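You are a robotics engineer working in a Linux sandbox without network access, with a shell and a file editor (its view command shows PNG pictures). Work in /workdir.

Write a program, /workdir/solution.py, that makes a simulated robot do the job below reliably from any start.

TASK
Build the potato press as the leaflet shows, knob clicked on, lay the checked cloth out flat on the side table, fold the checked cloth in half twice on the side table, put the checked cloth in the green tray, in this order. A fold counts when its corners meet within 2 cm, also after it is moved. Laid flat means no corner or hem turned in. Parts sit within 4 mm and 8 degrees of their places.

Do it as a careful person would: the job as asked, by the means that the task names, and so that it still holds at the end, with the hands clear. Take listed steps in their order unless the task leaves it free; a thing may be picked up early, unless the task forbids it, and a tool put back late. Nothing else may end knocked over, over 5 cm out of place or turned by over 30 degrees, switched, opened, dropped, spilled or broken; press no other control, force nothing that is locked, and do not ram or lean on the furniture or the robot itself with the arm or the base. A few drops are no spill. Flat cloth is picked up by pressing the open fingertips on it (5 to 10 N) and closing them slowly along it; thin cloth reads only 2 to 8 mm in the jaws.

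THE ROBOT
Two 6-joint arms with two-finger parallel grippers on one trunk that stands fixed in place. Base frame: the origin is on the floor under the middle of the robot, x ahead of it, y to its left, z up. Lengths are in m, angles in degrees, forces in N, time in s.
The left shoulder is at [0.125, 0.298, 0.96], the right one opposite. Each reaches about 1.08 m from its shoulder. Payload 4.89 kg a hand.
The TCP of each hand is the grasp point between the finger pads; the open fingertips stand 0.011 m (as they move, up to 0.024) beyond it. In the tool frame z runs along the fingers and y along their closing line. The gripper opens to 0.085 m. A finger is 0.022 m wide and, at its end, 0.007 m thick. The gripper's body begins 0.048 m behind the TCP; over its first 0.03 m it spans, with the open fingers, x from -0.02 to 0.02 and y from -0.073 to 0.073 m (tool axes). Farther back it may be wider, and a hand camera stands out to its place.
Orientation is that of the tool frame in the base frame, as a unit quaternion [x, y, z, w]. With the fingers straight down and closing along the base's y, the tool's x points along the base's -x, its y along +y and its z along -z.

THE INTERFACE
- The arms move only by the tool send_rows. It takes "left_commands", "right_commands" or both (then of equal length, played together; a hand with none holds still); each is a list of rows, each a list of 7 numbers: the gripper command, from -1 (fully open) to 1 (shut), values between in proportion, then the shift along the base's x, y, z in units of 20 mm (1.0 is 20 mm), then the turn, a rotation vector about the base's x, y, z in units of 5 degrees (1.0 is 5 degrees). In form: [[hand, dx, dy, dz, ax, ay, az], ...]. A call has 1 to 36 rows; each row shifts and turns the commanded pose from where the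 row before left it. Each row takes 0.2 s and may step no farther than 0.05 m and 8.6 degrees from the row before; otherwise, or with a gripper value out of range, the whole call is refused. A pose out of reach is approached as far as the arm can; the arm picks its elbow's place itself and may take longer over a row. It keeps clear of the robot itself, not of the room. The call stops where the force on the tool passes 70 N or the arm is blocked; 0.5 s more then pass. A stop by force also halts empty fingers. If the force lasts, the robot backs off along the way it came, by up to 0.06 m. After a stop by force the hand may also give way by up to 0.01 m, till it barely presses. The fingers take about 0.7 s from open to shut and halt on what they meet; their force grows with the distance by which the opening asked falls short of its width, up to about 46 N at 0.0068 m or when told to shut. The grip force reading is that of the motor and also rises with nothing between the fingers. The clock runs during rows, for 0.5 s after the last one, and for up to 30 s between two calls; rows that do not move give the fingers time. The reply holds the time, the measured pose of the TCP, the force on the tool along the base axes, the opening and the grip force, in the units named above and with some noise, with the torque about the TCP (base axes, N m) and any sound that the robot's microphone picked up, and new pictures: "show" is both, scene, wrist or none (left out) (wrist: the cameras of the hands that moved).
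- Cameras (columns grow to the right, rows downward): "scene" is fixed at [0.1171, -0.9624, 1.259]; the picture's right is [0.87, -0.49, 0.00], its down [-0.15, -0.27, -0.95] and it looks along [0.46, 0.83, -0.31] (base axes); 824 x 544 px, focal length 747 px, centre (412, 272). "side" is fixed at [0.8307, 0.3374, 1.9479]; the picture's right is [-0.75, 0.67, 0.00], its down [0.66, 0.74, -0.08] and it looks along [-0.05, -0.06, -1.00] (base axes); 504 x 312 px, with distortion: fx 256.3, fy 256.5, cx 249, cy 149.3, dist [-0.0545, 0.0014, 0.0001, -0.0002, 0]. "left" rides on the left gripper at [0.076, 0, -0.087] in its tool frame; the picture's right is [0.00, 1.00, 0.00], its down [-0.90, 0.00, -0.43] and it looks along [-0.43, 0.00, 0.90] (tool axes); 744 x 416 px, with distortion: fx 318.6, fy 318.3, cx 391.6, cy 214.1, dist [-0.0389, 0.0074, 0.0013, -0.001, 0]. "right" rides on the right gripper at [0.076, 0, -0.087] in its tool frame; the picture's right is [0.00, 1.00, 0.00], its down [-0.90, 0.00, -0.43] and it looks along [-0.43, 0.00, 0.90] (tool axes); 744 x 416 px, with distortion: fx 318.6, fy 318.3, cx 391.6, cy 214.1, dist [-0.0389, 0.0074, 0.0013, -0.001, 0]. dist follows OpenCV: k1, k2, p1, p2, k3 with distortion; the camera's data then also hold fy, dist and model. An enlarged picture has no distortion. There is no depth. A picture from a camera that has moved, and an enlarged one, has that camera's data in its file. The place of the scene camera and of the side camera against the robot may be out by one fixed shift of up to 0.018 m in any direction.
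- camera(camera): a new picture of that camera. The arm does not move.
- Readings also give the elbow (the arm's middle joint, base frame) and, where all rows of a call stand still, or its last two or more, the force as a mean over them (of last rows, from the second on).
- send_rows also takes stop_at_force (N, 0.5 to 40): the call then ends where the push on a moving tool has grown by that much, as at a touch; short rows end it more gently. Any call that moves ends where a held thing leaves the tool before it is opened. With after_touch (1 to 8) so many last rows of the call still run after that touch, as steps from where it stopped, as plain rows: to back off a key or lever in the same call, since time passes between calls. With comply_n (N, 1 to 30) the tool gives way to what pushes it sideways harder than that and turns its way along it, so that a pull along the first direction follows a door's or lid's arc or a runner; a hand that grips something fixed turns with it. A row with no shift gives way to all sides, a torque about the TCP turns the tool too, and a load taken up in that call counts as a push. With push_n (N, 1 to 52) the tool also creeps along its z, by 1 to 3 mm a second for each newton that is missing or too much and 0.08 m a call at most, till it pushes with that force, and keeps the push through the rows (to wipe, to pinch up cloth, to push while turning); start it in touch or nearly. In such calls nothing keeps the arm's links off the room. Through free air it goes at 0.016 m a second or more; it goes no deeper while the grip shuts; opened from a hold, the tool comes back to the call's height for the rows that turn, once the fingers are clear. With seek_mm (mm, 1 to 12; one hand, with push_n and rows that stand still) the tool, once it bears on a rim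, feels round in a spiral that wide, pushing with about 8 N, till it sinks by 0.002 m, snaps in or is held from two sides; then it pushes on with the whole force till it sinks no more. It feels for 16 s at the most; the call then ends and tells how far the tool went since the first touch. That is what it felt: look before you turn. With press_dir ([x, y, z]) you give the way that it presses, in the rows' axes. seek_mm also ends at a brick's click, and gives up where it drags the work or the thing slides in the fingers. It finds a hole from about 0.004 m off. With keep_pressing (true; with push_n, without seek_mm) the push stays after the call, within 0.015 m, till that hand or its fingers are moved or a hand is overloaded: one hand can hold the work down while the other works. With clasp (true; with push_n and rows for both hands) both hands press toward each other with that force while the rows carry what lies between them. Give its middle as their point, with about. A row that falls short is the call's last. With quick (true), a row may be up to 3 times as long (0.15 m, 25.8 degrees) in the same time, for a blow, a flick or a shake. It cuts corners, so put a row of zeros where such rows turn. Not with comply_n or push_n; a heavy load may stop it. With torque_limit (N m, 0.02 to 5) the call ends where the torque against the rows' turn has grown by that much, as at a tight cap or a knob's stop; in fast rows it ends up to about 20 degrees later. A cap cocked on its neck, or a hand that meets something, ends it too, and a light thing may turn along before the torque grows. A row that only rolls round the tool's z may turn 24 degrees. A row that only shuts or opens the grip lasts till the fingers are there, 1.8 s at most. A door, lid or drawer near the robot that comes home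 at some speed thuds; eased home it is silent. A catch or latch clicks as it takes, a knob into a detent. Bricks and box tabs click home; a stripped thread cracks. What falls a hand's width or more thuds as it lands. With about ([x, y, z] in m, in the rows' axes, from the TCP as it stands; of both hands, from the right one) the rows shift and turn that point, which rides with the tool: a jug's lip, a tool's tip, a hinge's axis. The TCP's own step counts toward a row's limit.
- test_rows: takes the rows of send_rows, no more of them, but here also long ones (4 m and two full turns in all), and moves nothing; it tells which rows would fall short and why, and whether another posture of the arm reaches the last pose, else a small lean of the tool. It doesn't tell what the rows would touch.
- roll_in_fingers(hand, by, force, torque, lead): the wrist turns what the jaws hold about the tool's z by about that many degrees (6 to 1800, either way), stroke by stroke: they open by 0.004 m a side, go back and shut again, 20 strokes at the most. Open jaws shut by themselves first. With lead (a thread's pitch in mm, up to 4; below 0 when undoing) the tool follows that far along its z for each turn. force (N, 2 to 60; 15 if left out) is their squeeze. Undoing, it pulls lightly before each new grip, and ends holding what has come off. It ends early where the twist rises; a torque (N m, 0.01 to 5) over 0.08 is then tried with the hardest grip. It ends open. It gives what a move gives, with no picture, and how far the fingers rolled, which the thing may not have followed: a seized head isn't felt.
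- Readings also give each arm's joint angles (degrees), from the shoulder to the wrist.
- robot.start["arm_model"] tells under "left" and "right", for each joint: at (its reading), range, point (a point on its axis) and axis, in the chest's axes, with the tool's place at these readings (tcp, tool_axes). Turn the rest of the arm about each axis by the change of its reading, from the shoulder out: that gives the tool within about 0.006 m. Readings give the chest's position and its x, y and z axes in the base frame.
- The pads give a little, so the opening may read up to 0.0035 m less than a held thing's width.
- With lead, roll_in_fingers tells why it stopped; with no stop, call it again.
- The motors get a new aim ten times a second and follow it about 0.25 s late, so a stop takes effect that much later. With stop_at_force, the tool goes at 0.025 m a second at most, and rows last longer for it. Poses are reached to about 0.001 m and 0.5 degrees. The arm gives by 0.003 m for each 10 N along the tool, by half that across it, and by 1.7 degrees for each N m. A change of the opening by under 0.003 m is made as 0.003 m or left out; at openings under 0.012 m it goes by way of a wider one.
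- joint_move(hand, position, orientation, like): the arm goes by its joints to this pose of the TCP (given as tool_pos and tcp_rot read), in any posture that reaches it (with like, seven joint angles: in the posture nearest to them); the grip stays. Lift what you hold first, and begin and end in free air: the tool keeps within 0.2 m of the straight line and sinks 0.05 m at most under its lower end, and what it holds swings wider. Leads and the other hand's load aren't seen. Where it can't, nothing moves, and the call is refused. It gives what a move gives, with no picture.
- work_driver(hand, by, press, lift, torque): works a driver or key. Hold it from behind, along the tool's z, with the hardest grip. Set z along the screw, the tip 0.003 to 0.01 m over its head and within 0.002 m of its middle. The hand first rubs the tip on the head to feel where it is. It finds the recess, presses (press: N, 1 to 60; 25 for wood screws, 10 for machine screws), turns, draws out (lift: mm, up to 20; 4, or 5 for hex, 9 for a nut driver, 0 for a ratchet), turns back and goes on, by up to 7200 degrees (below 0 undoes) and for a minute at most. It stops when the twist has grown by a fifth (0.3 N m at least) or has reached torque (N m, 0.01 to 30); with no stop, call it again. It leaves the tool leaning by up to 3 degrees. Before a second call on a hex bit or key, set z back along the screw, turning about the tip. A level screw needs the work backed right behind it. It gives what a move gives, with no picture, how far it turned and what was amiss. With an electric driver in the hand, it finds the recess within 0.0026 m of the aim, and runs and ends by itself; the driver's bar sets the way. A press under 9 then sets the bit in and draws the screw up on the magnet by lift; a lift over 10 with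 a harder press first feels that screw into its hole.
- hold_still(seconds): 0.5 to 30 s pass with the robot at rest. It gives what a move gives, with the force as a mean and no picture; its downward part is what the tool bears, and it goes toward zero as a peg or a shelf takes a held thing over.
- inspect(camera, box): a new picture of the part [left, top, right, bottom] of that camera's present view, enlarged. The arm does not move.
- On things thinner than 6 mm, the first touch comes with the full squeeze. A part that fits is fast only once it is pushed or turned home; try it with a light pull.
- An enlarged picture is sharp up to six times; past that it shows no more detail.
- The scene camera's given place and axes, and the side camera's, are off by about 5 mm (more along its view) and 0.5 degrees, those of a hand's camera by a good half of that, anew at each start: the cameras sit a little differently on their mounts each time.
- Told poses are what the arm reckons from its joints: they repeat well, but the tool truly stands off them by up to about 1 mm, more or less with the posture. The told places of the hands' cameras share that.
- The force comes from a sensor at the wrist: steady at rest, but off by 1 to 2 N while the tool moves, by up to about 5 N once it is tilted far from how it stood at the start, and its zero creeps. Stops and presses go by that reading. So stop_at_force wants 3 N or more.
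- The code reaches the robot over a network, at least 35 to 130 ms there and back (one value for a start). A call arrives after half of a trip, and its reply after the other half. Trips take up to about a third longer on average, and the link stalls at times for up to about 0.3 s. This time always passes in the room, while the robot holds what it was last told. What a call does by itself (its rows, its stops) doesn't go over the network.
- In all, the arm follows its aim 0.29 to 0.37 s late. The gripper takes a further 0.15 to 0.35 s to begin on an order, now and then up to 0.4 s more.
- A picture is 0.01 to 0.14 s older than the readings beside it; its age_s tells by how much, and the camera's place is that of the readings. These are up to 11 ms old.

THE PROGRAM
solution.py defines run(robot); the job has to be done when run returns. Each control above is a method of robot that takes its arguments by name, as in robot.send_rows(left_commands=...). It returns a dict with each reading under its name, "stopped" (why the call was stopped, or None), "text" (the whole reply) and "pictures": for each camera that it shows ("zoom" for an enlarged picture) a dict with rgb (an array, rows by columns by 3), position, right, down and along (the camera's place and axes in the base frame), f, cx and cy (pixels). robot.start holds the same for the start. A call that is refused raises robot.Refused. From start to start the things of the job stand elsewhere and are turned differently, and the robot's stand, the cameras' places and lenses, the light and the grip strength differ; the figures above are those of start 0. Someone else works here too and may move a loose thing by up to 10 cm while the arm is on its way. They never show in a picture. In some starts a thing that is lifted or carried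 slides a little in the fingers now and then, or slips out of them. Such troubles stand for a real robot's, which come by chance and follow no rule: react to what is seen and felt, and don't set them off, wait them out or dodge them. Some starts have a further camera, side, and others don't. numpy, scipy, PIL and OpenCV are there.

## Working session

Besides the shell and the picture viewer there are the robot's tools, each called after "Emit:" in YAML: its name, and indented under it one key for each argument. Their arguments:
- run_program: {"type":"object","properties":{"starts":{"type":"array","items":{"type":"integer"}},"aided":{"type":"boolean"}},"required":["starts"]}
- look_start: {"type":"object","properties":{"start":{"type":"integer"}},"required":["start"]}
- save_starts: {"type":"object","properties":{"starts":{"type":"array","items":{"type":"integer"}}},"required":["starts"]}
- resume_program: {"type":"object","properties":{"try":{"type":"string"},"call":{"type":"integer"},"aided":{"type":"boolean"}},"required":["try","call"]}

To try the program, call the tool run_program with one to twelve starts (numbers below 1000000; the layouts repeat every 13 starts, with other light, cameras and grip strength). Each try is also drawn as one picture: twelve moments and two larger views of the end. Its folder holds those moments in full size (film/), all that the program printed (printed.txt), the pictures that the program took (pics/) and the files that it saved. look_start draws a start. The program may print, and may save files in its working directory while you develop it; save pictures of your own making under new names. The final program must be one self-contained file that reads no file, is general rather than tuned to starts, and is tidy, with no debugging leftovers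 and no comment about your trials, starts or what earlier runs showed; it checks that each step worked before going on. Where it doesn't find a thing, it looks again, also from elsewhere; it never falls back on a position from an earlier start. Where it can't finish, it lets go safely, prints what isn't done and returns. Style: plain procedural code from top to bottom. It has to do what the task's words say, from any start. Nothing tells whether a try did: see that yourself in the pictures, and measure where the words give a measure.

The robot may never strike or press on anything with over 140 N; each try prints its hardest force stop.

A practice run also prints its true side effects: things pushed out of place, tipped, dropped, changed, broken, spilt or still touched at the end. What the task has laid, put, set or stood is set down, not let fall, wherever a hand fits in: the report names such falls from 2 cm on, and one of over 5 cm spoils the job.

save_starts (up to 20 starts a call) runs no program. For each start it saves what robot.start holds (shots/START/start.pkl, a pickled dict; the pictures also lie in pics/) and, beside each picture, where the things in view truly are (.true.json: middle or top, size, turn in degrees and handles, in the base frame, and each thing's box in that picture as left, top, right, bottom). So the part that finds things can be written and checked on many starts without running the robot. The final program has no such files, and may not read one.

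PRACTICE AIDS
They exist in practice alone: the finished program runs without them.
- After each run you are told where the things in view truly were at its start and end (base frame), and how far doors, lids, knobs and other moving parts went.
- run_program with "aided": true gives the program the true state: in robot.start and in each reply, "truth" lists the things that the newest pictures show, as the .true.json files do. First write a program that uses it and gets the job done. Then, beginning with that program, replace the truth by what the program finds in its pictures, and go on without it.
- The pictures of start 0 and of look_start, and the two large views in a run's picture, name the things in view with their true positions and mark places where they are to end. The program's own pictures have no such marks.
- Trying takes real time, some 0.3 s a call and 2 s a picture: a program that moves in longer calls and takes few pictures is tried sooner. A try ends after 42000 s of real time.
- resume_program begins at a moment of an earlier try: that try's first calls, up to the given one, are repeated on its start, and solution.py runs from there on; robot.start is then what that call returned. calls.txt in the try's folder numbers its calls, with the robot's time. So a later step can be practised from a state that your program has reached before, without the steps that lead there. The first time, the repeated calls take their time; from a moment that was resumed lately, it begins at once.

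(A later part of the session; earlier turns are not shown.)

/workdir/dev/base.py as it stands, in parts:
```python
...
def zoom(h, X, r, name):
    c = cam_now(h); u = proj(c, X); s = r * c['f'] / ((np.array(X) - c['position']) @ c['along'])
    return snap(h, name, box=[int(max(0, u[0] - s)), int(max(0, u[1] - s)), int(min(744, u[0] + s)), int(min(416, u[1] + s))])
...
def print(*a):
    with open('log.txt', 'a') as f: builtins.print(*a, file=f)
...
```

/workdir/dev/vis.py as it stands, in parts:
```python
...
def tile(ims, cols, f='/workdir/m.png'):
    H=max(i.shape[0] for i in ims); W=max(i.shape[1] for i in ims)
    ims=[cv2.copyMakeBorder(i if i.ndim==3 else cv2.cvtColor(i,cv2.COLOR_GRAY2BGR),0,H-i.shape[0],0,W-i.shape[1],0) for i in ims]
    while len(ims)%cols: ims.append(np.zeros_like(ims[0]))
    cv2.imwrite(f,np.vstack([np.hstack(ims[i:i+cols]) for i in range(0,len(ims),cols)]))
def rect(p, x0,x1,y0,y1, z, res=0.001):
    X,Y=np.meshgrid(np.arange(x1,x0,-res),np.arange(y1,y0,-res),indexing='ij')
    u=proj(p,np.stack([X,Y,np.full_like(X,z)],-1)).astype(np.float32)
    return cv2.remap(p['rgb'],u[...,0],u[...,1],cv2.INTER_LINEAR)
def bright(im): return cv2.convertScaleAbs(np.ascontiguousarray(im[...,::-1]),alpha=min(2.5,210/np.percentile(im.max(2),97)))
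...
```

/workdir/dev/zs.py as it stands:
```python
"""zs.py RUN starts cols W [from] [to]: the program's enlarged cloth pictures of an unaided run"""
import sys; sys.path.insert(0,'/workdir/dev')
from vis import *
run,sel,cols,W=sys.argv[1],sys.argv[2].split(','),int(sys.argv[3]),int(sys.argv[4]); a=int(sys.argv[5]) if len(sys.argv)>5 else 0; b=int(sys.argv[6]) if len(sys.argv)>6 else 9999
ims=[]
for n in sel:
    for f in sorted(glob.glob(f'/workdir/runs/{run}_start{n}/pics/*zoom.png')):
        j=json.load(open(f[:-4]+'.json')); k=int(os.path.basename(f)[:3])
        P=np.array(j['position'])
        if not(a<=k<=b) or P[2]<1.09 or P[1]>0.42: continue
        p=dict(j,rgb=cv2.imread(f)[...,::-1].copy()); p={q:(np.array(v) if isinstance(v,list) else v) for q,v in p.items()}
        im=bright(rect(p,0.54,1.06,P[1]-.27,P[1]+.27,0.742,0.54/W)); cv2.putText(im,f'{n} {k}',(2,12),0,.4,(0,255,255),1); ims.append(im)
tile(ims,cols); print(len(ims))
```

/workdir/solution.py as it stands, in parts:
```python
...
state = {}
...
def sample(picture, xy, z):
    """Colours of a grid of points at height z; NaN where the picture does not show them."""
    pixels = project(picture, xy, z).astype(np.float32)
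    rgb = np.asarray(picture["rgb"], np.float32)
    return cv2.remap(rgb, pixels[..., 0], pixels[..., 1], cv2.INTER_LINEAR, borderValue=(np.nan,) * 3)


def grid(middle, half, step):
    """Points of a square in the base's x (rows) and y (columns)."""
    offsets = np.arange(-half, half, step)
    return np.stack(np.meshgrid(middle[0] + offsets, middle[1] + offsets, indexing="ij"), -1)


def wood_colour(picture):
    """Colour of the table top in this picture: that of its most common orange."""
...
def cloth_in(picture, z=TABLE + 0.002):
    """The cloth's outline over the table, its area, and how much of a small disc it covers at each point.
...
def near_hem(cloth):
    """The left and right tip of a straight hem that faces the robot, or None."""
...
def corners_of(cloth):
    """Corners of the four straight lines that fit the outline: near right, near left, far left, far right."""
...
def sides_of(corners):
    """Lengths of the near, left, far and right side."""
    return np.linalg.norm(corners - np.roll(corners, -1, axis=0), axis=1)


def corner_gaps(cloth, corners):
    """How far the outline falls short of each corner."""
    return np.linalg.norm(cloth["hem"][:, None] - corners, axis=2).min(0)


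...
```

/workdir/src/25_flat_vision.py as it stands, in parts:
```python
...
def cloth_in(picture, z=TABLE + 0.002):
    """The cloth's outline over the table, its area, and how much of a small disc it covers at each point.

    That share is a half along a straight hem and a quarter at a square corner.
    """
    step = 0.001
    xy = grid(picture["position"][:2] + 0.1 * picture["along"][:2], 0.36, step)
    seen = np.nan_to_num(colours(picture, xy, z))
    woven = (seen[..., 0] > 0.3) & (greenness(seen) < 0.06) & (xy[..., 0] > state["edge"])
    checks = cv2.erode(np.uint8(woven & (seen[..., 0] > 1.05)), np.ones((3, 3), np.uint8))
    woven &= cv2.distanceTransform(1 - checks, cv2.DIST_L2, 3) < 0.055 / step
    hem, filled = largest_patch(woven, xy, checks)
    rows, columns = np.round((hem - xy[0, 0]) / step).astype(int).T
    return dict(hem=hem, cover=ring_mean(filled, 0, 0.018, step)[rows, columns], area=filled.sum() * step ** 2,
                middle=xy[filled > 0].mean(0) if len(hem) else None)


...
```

```bash
cd /workdir && python - <<'E'
import cv2,numpy as np
ims=[cv2.imread(f'runs/030_start143/pics/{k}_zoom.png') for k in ('414','440','571','597')]
ims=[cv2.resize(i,(600,int(600*i.shape[0]/i.shape[1]))) for i in ims]
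H=max(i.shape[0] for i in ims)
ims=[np.pad(i,((0,H-i.shape[0]),(0,0),(0,0))) for i in ims]
cv2.imwrite('m.png',np.vstack([np.hstack(ims[:2]),np.hstack(ims[2:])]))
E
sed -n 410,445p runs/030_start143/calls.txt | cut -c1-160
```

```text
410 761.2 s send_rows
411 761.2 s inspect
412 764.7 s send_rows
413 766.1 s send_rows
414 768.0 s send_rows
415 776.7 s send_rows
416 778.5 s send_rows
417 779.4 s send_rows
418 781.1 s send_rows
419 782.5 s send_rows
420 784.0 s send_rows
421 785.1 s send_rows
422 787.3 s send_rows
423 787.4 s camera
424 789.6 s send_rows
425 789.7 s inspect
426 794.8 s send_rows
427 796.4 s send_rows
428 798.3 s send_rows
429 800.0 s send_rows
430 804.8 s send_rows
431 805.9 s send_rows
432 810.2 s send_rows
433 811.7 s send_rows
434 813.4 s send_rows
435 815.1 s send_rows
436 816.8 s send_rows
437 818.2 s send_rows
438 822.1 s send_rows
439 825.6 s send_rows
440 829.6 s send_rows
441 832.8 s send_rows
442 834.0 s send_rows
443 838.1 s send_rows
444 839.2 s send_rows
445 842.4 s send_rows
```

View /workdir/m.png

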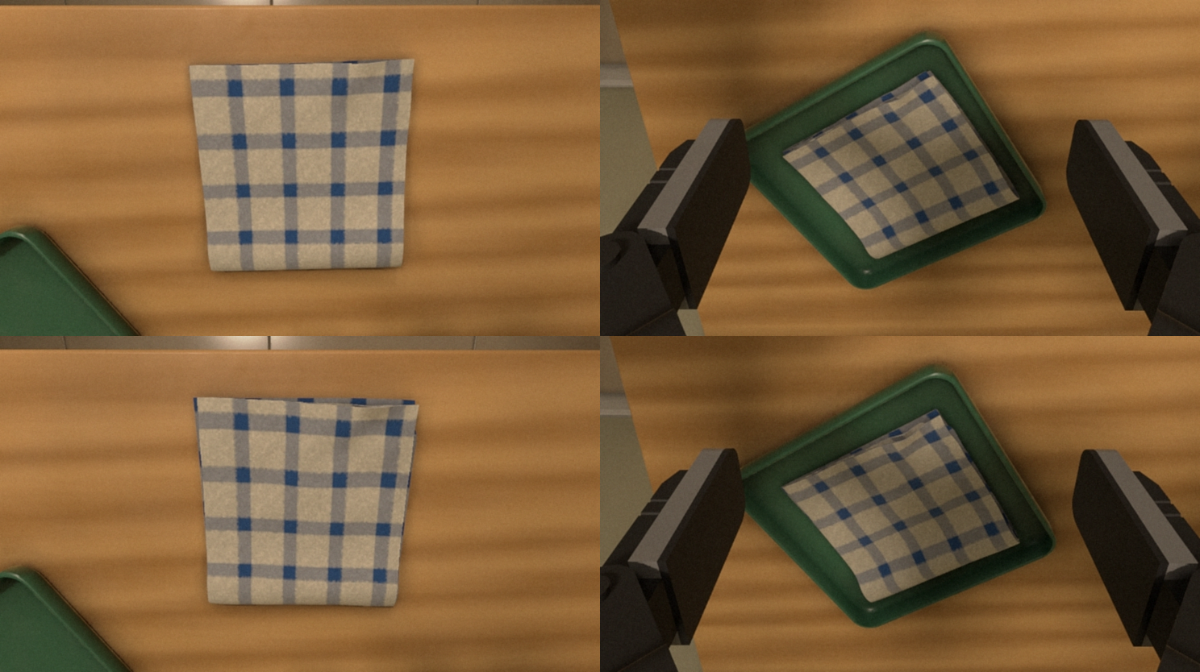

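```bash
cd /workdir && cat > /tmp/t1.py <<'E'
import sys,json,glob,cv2,numpy as np
sys.path.insert(0,'/workdir')
import solution as S
def load(f):
    j=json.load(open(f[:-4]+'.json')); p=dict(j,rgb=cv2.imread(f)[...,::-1].copy())
    return {q:(np.array(v) if isinstance(v,list) else v) for q,v in p.items()}
S.state['edge']=0.62
for n in (143,144,145,146,147,148,150,151,152,153):
    fs=sorted(glob.glob(f'runs/030_start{n}/pics/*zoom.png'))
    fs=[f for f in fs if f.endswith(('440_zoom.png','597_zoom.png'))] if n==143 else fs[-1:]
    for f in fs:
        p=load(f)
        for z in (0.742,0.75):
            c=S.cloth_in(p,z); k=S.corners_of(c)
            print(n,f[-12:-9],z,np.round(S.sides_of(k)*1e3),round(c['area']*1e4),np.round(c['middle'],3), np.round(p['position'],2))
E
python /tmp/t1.py
```

```text
143 440 0.742 [193. 198. 158. 159.] 301 [ 0.917 -0.168] [ 0.6  -0.17  1.1 ]
143 440 0.75 [180. 188. 162. 159.] 295 [ 0.912 -0.169] [ 0.6  -0.17  1.1 ]
143 597 0.742 [199. 204. 149. 156.] 287 [ 0.919 -0.172] [ 0.6  -0.18  1.1 ]
143 597 0.75 [185. 196. 152. 154.] 284 [ 0.915 -0.172] [ 0.6  -0.18  1.1 ]
144 260 0.742 [171. 177. 174. 176.] 309 [ 0.881 -0.177] [ 0.6  -0.17  1.1 ]
144 260 0.75 [167. 173. 170. 172.] 295 [ 0.874 -0.177] [ 0.6  -0.17  1.1 ]
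145 403 0.742 [172. 186. 171. 174.] 312 [ 0.877 -0.157] [ 0.61 -0.16  1.1 ]
145 403 0.75 [169. 182. 167. 170.] 298 [ 0.871 -0.157] [ 0.61 -0.16  1.1 ]
146 260 0.742 [172. 179. 179. 175.] 313 [ 0.857 -0.153] [ 0.61 -0.15  1.1 ]
146 260 0.75 [168. 175. 175. 171.] 299 [ 0.852 -0.153] [ 0.61 -0.15  1.1 ]
147 260 0.742 [173. 176. 175. 177.] 311 [ 0.904 -0.054] [ 0.69 -0.07  1.1 ]
147 260 0.75 [169. 172. 172. 173.] 297 [ 0.899 -0.055] [ 0.69 -0.07  1.1 ]
148 260 0.742 [172. 177. 173. 172.] 305 [ 0.902 -0.109] [ 0.65 -0.11  1.1 ]
148 260 0.75 [168. 173. 169. 168.] 291 [ 0.896 -0.109] [ 0.65 -0.11  1.1 ]
150 323 0.742 [171. 176. 175. 173.] 306 [ 0.844 -0.073] [ 0.68 -0.07  1.1 ]
150 323 0.75 [167. 172. 171. 169.] 292 [ 0.84  -0.073] [ 0.68 -0.07  1.1 ]
151 261 0.742 [168. 173. 175. 172.] 300 [ 0.868 -0.167] [ 0.6  -0.17  1.1 ]
151 261 0.75 [165. 169. 172. 169.] 287 [ 0.862 -0.167] [ 0.6  -0.17  1.1 ]
152 499 0.742 [170. 176. 174. 171.] 302 [ 0.845 -0.087] [ 0.67 -0.09  1.1 ]
152 499 0.75 [167. 172. 170. 167.] 288 [ 0.841 -0.087] [ 0.67 -0.09  1.1 ]
153 261 0.742 [172. 178. 177. 174.] 310 [ 0.9   -0.082] [ 0.67 -0.09  1.1 ]
153 261 0.75 [168. 174. 173. 170.] 297 [ 0.895 -0.082] [ 0.67 -0.09  1.1 ]
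```

```bash
cd /workdir && cat > /tmp/t2.py <<'E'
import sys,json,glob,cv2,numpy as np
sys.path.insert(0,'/workdir')
import solution as S
def load(f):
    j=json.load(open(f[:-4]+'.json')); p=dict(j,rgb=cv2.imread(f)[...,::-1].copy())
    return {q:(np.array(v) if isinstance(v,list) else v) for q,v in p.items()}
S.state['edge']=0.62
ims=[]
for f in ('440','597'):
    p=load(f'runs/030_start143/pics/{f}_zoom.png')
    c=S.cloth_in(p); k=S.corners_of(c)
    m=np.array([0.91,-0.17]); xy=S.grid(m,0.18,0.0006)
    im=np.nan_to_num(S.sample(p,xy,0.742)).astype(np.uint8)[...,::-1].copy()
    im=np.clip(im*1.5,0,255).astype(np.uint8)
    for q in c['hem']:
        r,cc=((q-xy[0,0])/0.0006).astype(int); cv2.circle(im,(cc,r),1,(0,0,255),-1)
    pts=((k-xy[0,0])/0.0006).astype(int)[:,::-1]
    cv2.polylines(im,[pts.reshape(-1,1,2).copy()],True,(0,255,255),1)
    ims.append(im[::-1,::-1]); print(S.wood_colour(p))
cv2.imwrite('m.png',np.hstack(ims))
E
python /tmp/t2.py
```

```text
[138.6   95.96  50.36]
[133.16  92.04  48.12]
```

View /workdir/m.png

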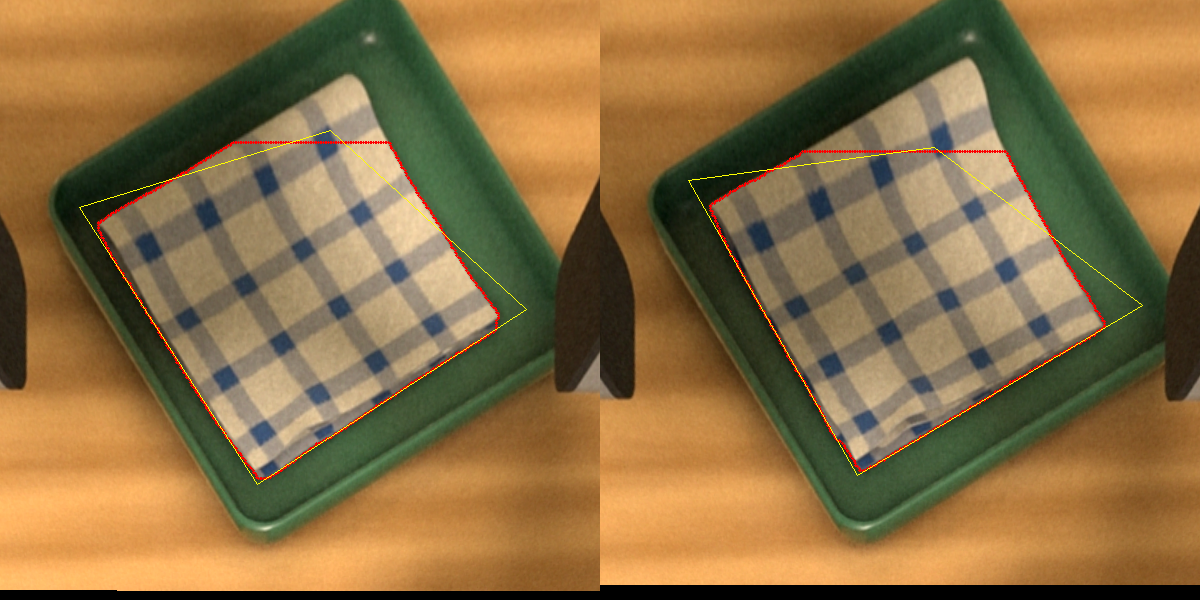

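```bash
cd /workdir && python - <<'E'
import re
s=open('src/25_flat_vision.py').read()
s=s.replace('xy = grid(picture["position"][:2] + 0.1 * picture["along"][:2], 0.36, step)','xy = grid((state["edge"] + 0.2, picture["position"][1]), 0.36, step)')
open('src/25_flat_vision.py','w').write(s)
E
cat dev/build.sh; cp solution.py /tmp/keep_solution.py; dev/build.sh; sed -i "s/S.state\['edge'\]=0.62/S.state['edge']=0.594/" /tmp/t1.py /tmp/t2.py; python /tmp/t1.py | head -6; python dev/zs.py 030 155 6 250
```

```text
#!/bin/bash
# build.sh            -> final ; build.sh dev [extra.py] -> with logging proxy
cd /workdir
if [ "$1" = dev ]; then cat src/*.py dev/wrap.py $2 > solution.py; else cat src/*.py | grep -v '^ *probe(' > solution.py; fi
python -m py_compile solution.py && rm -rf __pycache__ && wc -l solution.py
1159 solution.py
143 440 0.742 [174. 183. 179. 177.] 321 [ 0.924 -0.169] [ 0.6  -0.17  1.1 ]
143 440 0.75 [171. 179. 175. 173.] 307 [ 0.916 -0.169] [ 0.6  -0.17  1.1 ]
143 597 0.742 [170. 184. 179. 183.] 323 [ 0.93  -0.174] [ 0.6  -0.18  1.1 ]
143 597 0.75 [166. 180. 175. 179.] 309 [ 0.923 -0.174] [ 0.6  -0.18  1.1 ]
144 260 0.742 [171. 177. 174. 176.] 309 [ 0.881 -0.177] [ 0.6  -0.17  1.1 ]
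144 260 0.75 [167. 173. 170. 173.] 295 [ 0.874 -0.177] [ 0.6  -0.17  1.1 ]
16
```

View /workdir/m.png

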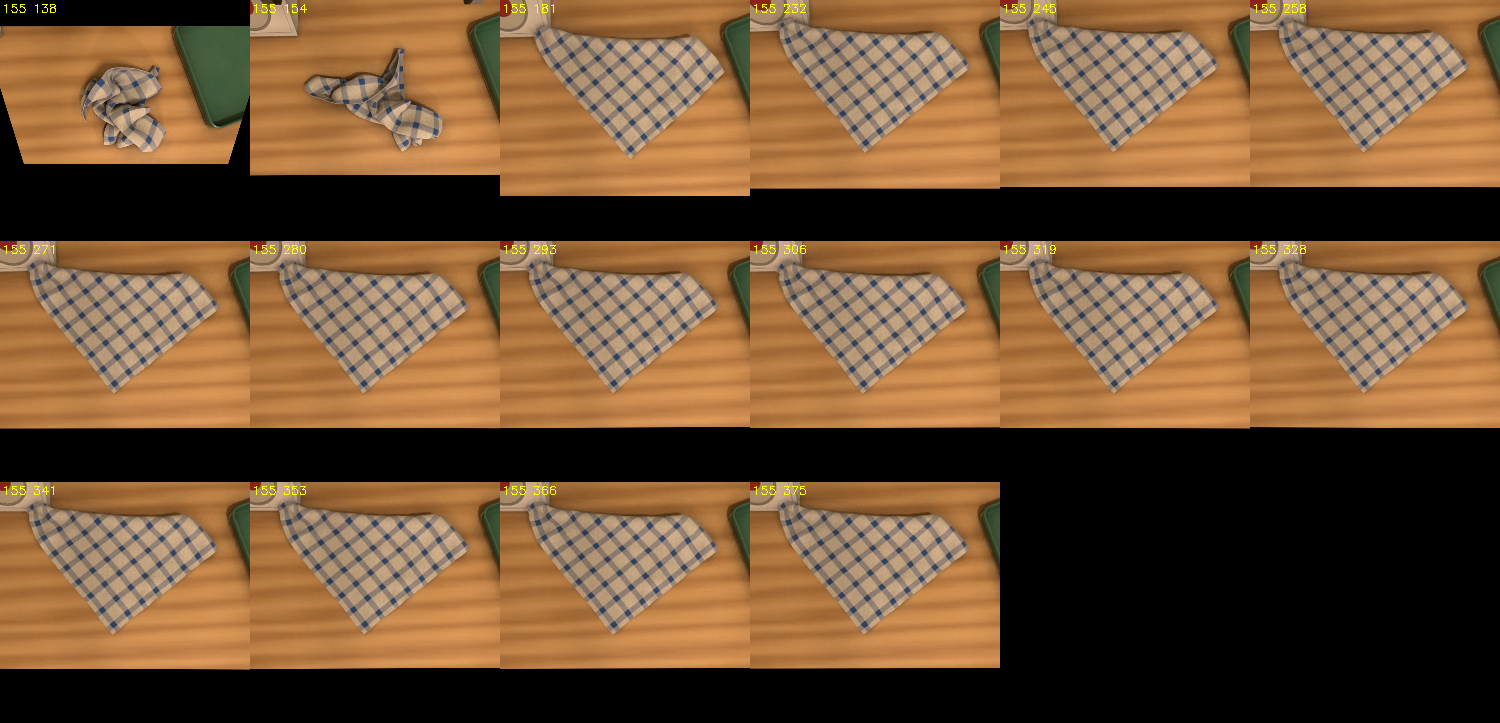

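```bash
cd /workdir && python dev/zs.py 030 145,150,152 9 200
```

```text
40
```

View /workdir/m.png

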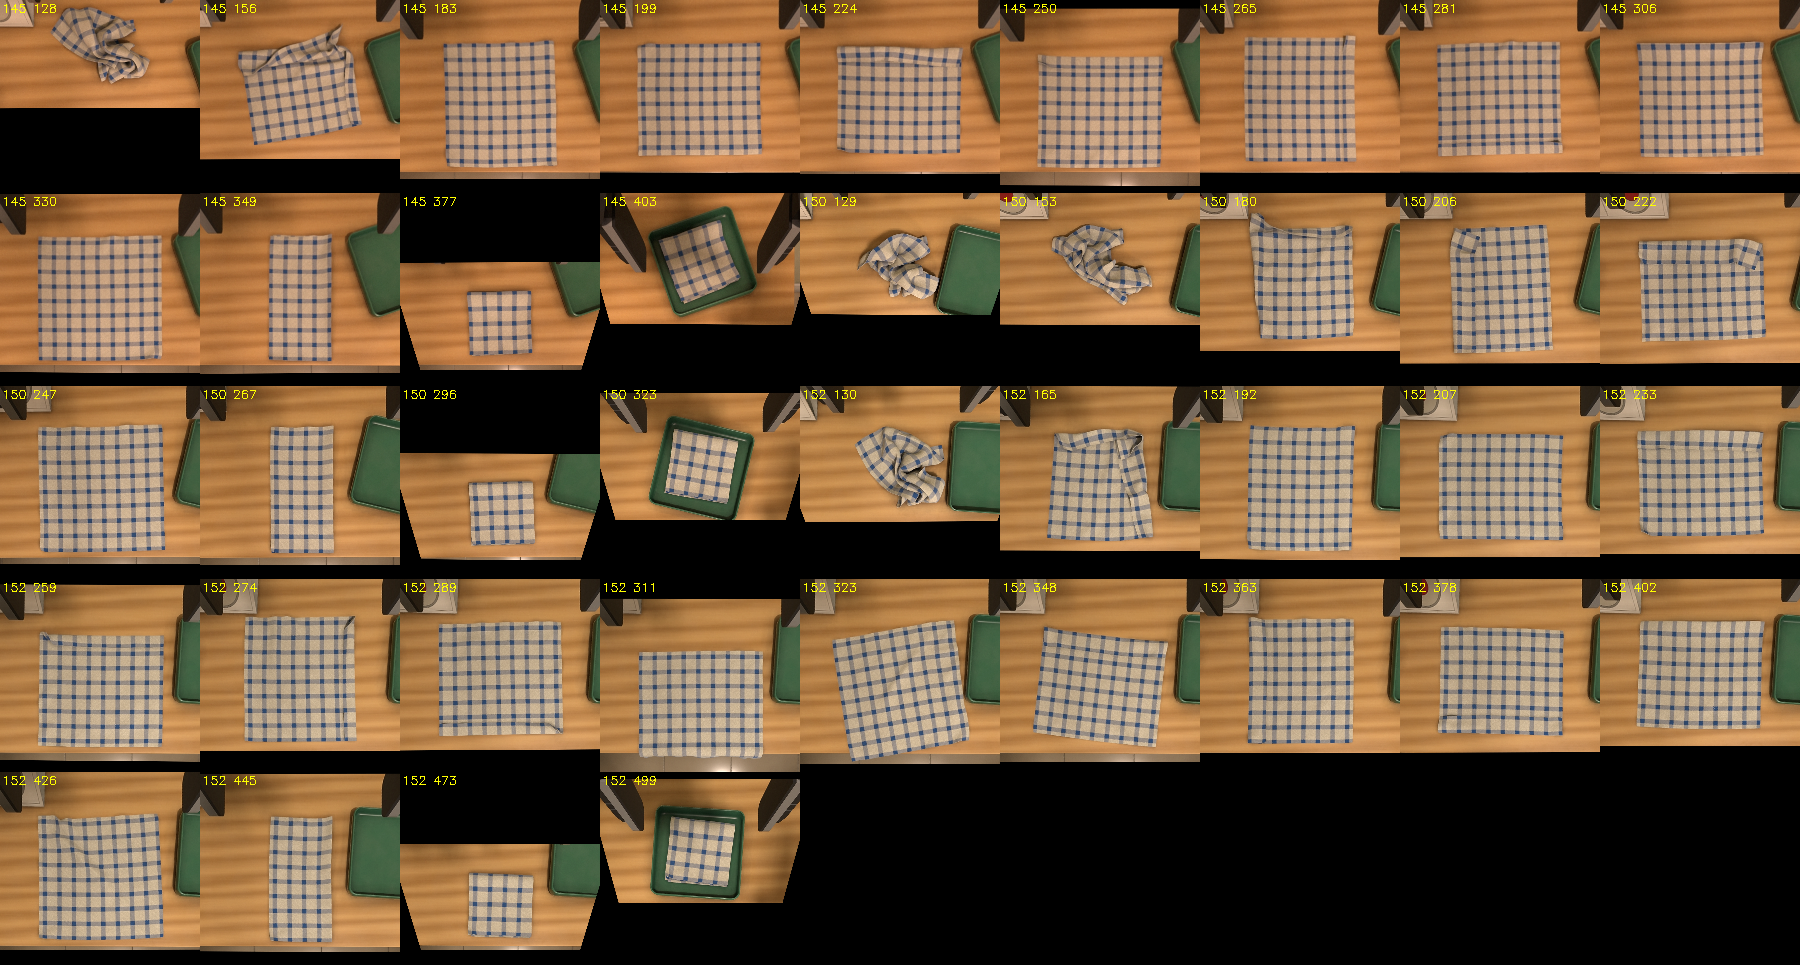

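```bash
cd /workdir && python - <<'E'
import sys; sys.path.insert(0,'dev')
from vis import *
ims=[]
for n,ks in ((145,(199,224,250)),(152,(233,259,348))):
    for k in ks:
        f=f'runs/030_start{n}/pics/{k}_zoom.png'; j=json.load(open(f[:-4]+'.json')); P=np.array(j['position'])
        p=dict(j,rgb=cv2.imread(f)[...,::-1].copy()); p={q:(np.array(v) if isinstance(v,list) else v) for q,v in p.items()}
        im=bright(rect(p,0.58,1.0,P[1]-.21,P[1]+.21,0.742,0.42/500)); cv2.putText(im,f'{n} {k}',(2,12),0,.5,(0,255,255),1); ims.append(im)
tile(ims,3)
E
python dev/sum.py 029 | cut -c1-260 | head -40
```

```text
131 | L0.32 pw2.6 pw1.6 | L0.85 cw1.6,1.6 | L1.0:1,5,4,11 pw2.6,2.6 | foldo[10,-3,12 1,8,3] cw2.6,2.9 [622,0] | foldagain=14(7,8,10) cw3.8,4.5 | putintray=14(10,4,10)
132 <take:the sieve has moved> | L0.29 pw2.1 pw2.4 | L0.83 cw2.1,1.8 | L1.0:1,4,5,1 pw2.4,2.4 | foldo[-5,-5,0 2,7,5] cw2.4,2.8 [628,2] | foldagain=9(4,9,3) cw4.6,5.6 | putintray=9(5,9,4)
133 | L0.29 pw1.5 pw2.5 | L0.87 cw2.1,2.1 | L1.0:1,4,5,1 pw2.5,2.5 | foldo[0,1,2 -1,9,5] cw2.5,2.5 [618,16] | foldagain=11(8,7,6) cw4.7,6.1 | putintray=11(8,9,6)
134 <take:the plunger has moved> | L0.31 pw2.0 pw2.8 | L0.54 cw2.0,2.4 | L0.74 turn | L0.73 cw2.8,4.1 | L0.64 cw1.5,2.0 | L1.0:1,3,7,1 pw2.4,2.4 | foldo[-8,3,0 -7,5,1] cw2.4,2.8 [624,2] | foldagain=5(5,5,4) cw4.3,5.6 | putintray=7(7,5,3)
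135 | L0.28 pw2.3 pw2.3 | L0.84 cw2.0,1.6 | L1.0:3,7,4,3 pw2.0,2.0 | foldo[10,-8,2 9,-8,4] cw4.0,3.2 [621,-24] | foldagain=11(10,4,5) cw4.8,4.4 | putintray=13(12,4,7)
136 | L0.27 pw1.6 draw | L0.33 pw2.4 pw1.6 | L0.69 cw1.6,3.6 | L0.86 turn | L0.86 cw3.6,4.0 | L0.83 cw1.6,1.6 | L1.0:1,3,4,1 pw2.4,2.0 | foldo[-7,2,1 -8,6,1] cw2.4,3.6 [620,-7] | foldagain=12(10,7,4) cw4.4,4.4 | putintray=14(8,12,5)
137 <take:the sieve has moved> | L0.18 pw0.3 pw1.4 draw | L0.25 pw7.1 pw2.0 | L0.72 cw2.4,1.7 | L1.0:7,2,4,1 pw2.4,2.4 | foldo[5,5,1 1,8,9] cw2.4,2.7 [629,-7] | foldagain=7(5,7,4) cw4.4,4.4 | putintray=10(9,6,4)
138 | L0.3 pw2.5 pw1.5 | L0.97:4,1,1,2 cw1.5,1.5 | L1.0:1,4,2,1 pw2.5,2.5 | foldo[-3,-4,1 2,9,2] cw3.2,2.7 [625,-1] | foldagain=13(5,12,4) cw4.5,4.5 | putintray=13(4,12,4)
139 | L0.31 pw2.3 pw0.0 pw2.3 | L0.63 cw1.9,9.9 | L0.79 turn | L0.8 cw3.4,2.7 | L0.78 cw2.7,1.5 | L0.92:1,4,3,21 turn | L0.9 turn | L0.91:1,4,3,22 cw0.8,0.0 <take_corners: fingers as it should be> | L0.87 back | L1.0:1,4,4,-15 cw1.9,2.3 | L1.0:6,1,1,20 pw2.3,2
140 <put_on:id is not in the fingers> | L0.35 pw2.4 pw2.0 | L0.88 cw2.0,1.7 | L1.0:1,4,5,1 pw2.4,2.4 | foldo[5,1,1 0,7,4] cw2.7,2.4 [627,-2] | foldagain=6(3,6,5) cw6.1,5.4 | putintray=7(6,5,5)
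141 | L0.3 pw2.0 draw | L0.41 pw2.4 pw2.4 | L0.81 cw2.0,1.6 | L1.0:1,3,1,4 pw2.0,2.4 | foldo[8,-3,2 1,7,2] cw3.2,2.8 [618,-17] | foldagain=8(7,4,5) cw4.4,4.0 | putintray=11(10,2,7)
142 | L0.19 pw2.6 draw | L0.22 pw1.6 pw0.6 pw6.4 | L0.24 pw2.6 draw | L0.26 pw1.9 pw1.9 | L0.45 cw8.3,1.6 | L0.99:3,2,6,24 cw1.6,1.9 | L0.87 turn | L0.88 cw3.2,1.6 | L0.89 turn | L0.89 cw1.9,1.6 | L1.0:7,1,1,1 pw2.6,2.6 | foldo[-3,10,6 4,-7,1] cw3.2,2.6 [626,-
```

View /workdir/m.png

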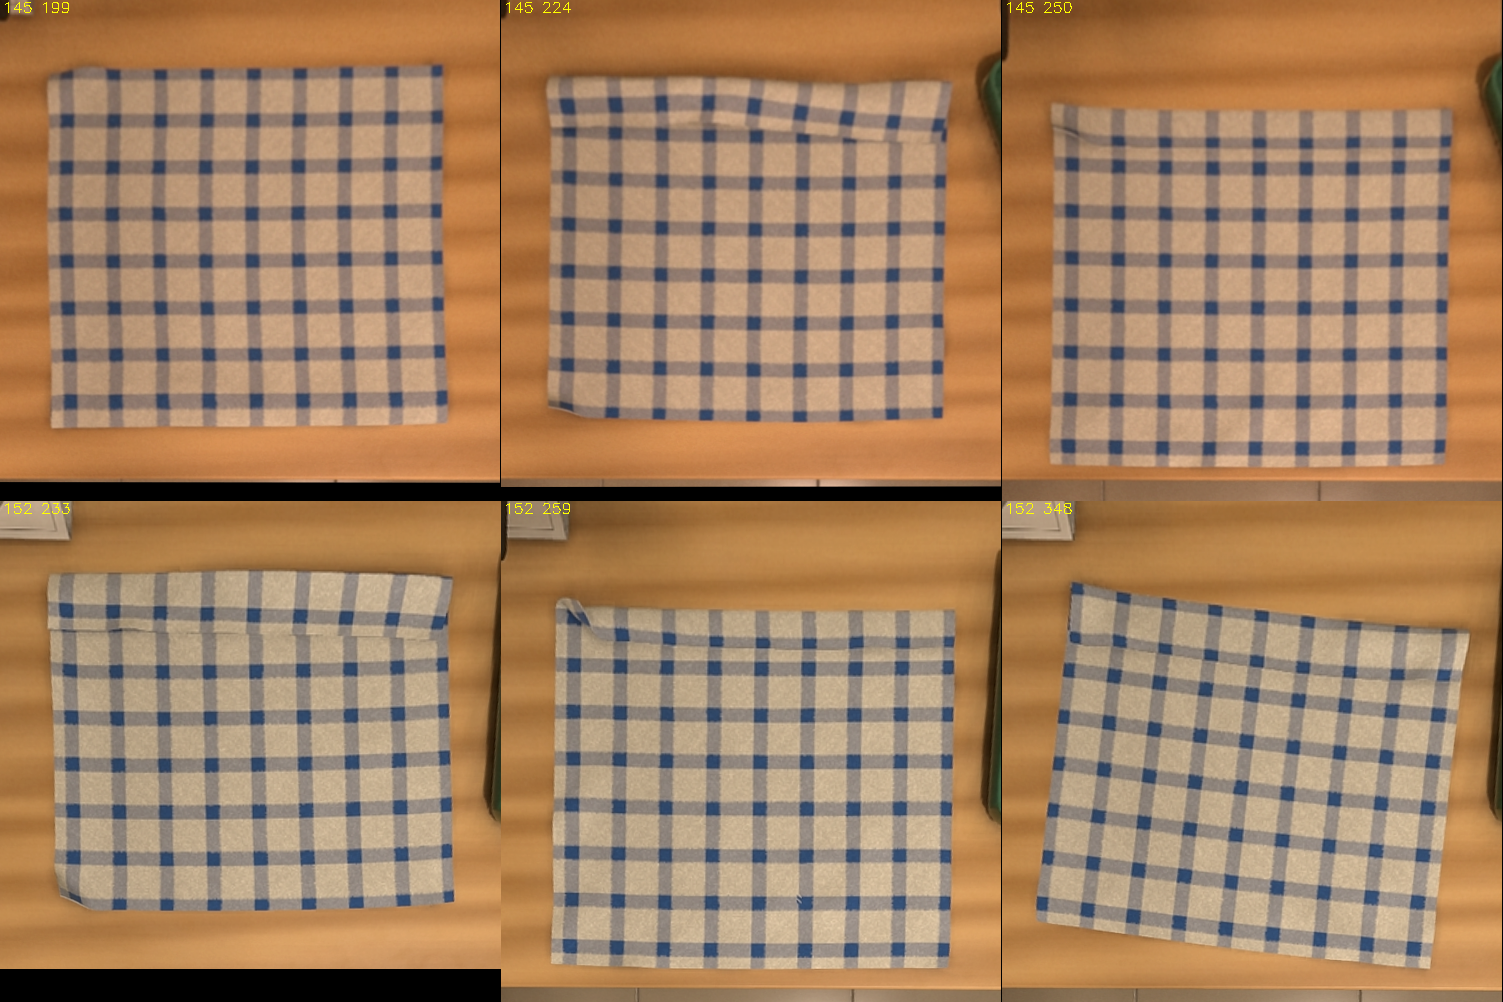

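```bash
cd /workdir && python dev/zs.py 030 143 9 210 130 940
```

```text
40
```

View /workdir/m.png

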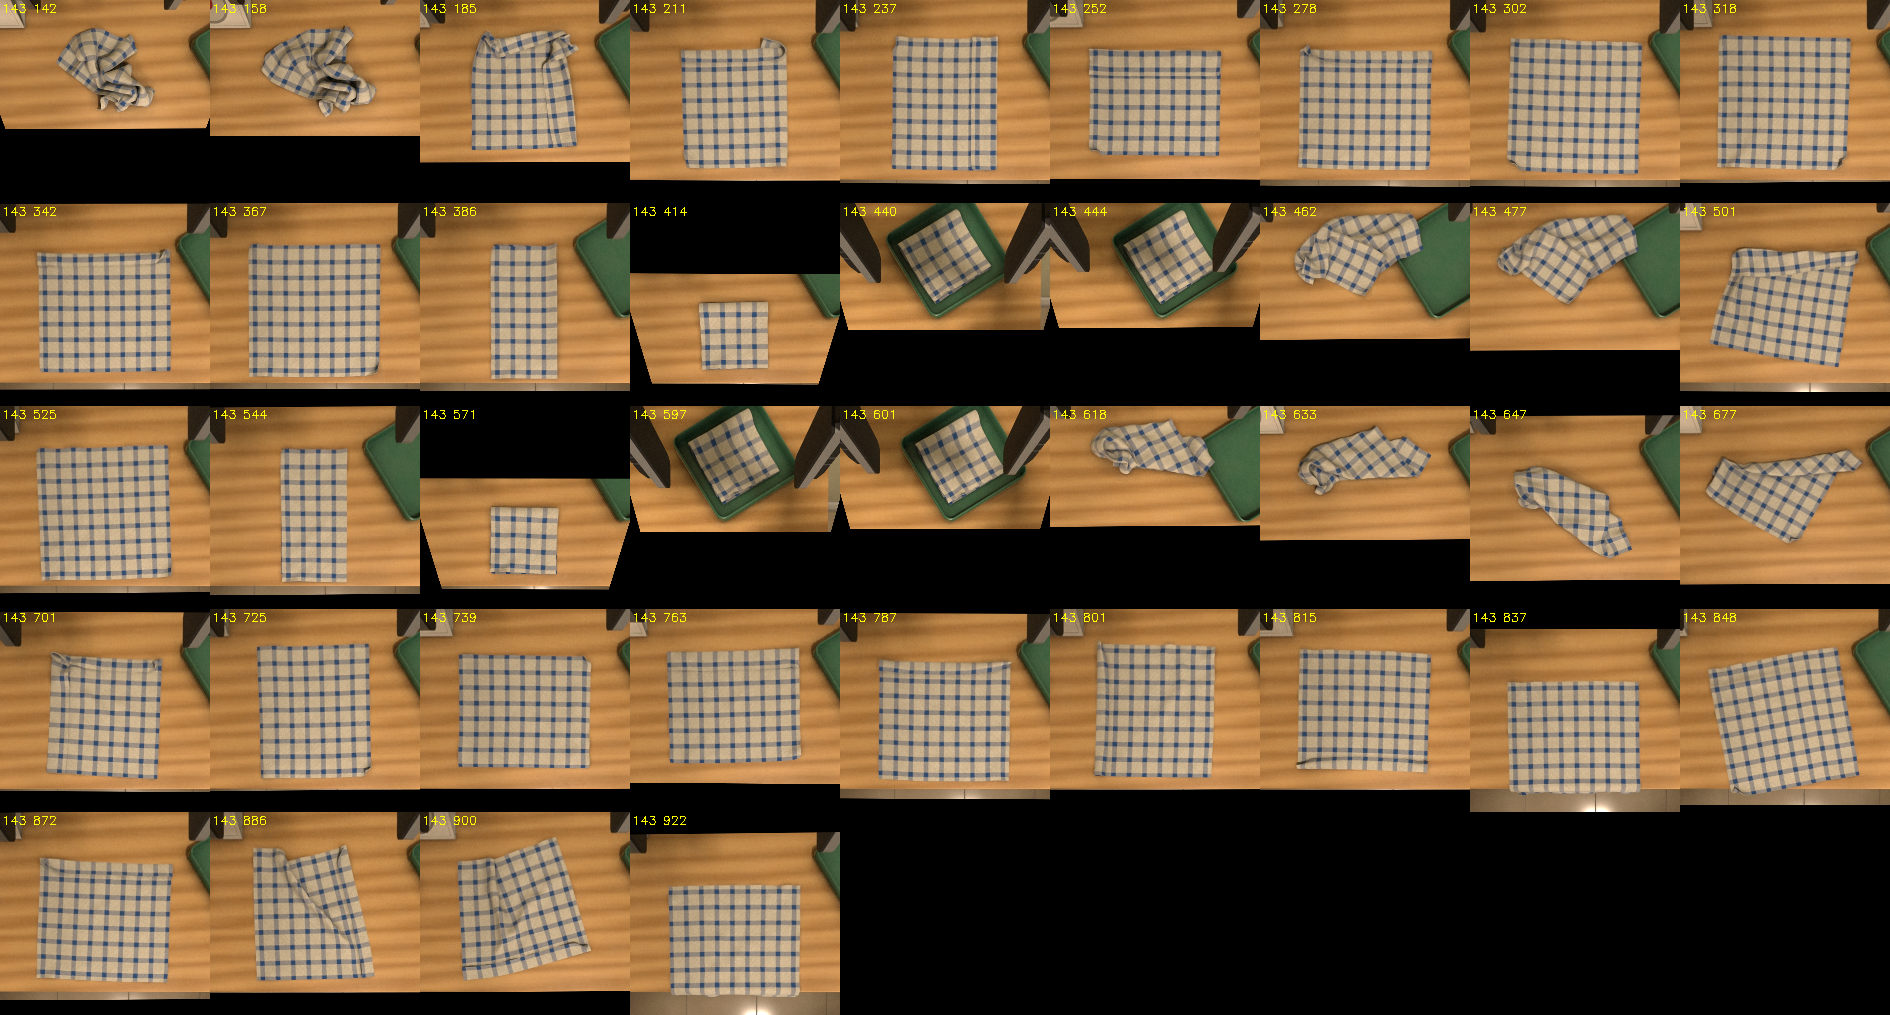

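```bash
cd /workdir && cat > dev/nh.py <<'E'
import sys,json,glob,cv2,numpy as np
sys.path.insert(0,'/workdir'); sys.path.insert(0,'/workdir/dev')
import solution as S
from vis import tile
def load(f):
    j=json.load(open(f[:-4]+'.json')); p=dict(j,rgb=cv2.imread(f)[...,::-1].copy())
    return {q:(np.array(v) if isinstance(v,list) else v) for q,v in p.items()}
S.state['edge']=0.594
ims=[]
for a in sys.argv[1:]:
    run,n,k=a.split(':')
    p=load(f'runs/{run}_start{n}/pics/{k}_zoom.png')
    c=S.cloth_in(p); h=S.near_hem(c); K=S.corners_of(c)
    m=np.array([0.78,c['middle'][1]]); st=0.0012; xy=S.grid(m,0.22,st)
    im=np.nan_to_num(S.sample(p,xy,0.742)).astype(np.uint8)[...,::-1].copy()
    im=np.clip(im*(200/np.percentile(im,95)),0,255).astype(np.uint8)
    if h is not None:
        for q in h:
            r,cc=((q-xy[0,0])/st).astype(int); cv2.circle(im,(cc,r),3,(0,0,255),-1)
    im=im[::-1,::-1].copy(); cv2.putText(im,f'{n} {k} {c["area"]/S.CLOTH**2:.2f} {np.round(S.corner_gaps(c,K)*1e3).astype(int)}',(2,12),0,.45,(0,255,255),1); ims.append(im)
tile(ims,5)
E
python dev/nh.py 030:145:224 030:152:233 030:152:323 030:143:848 030:143:252 030:143:318 030:143:185 030:143:763 030:143:367 030:143:302
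```

```text
(no output)
```

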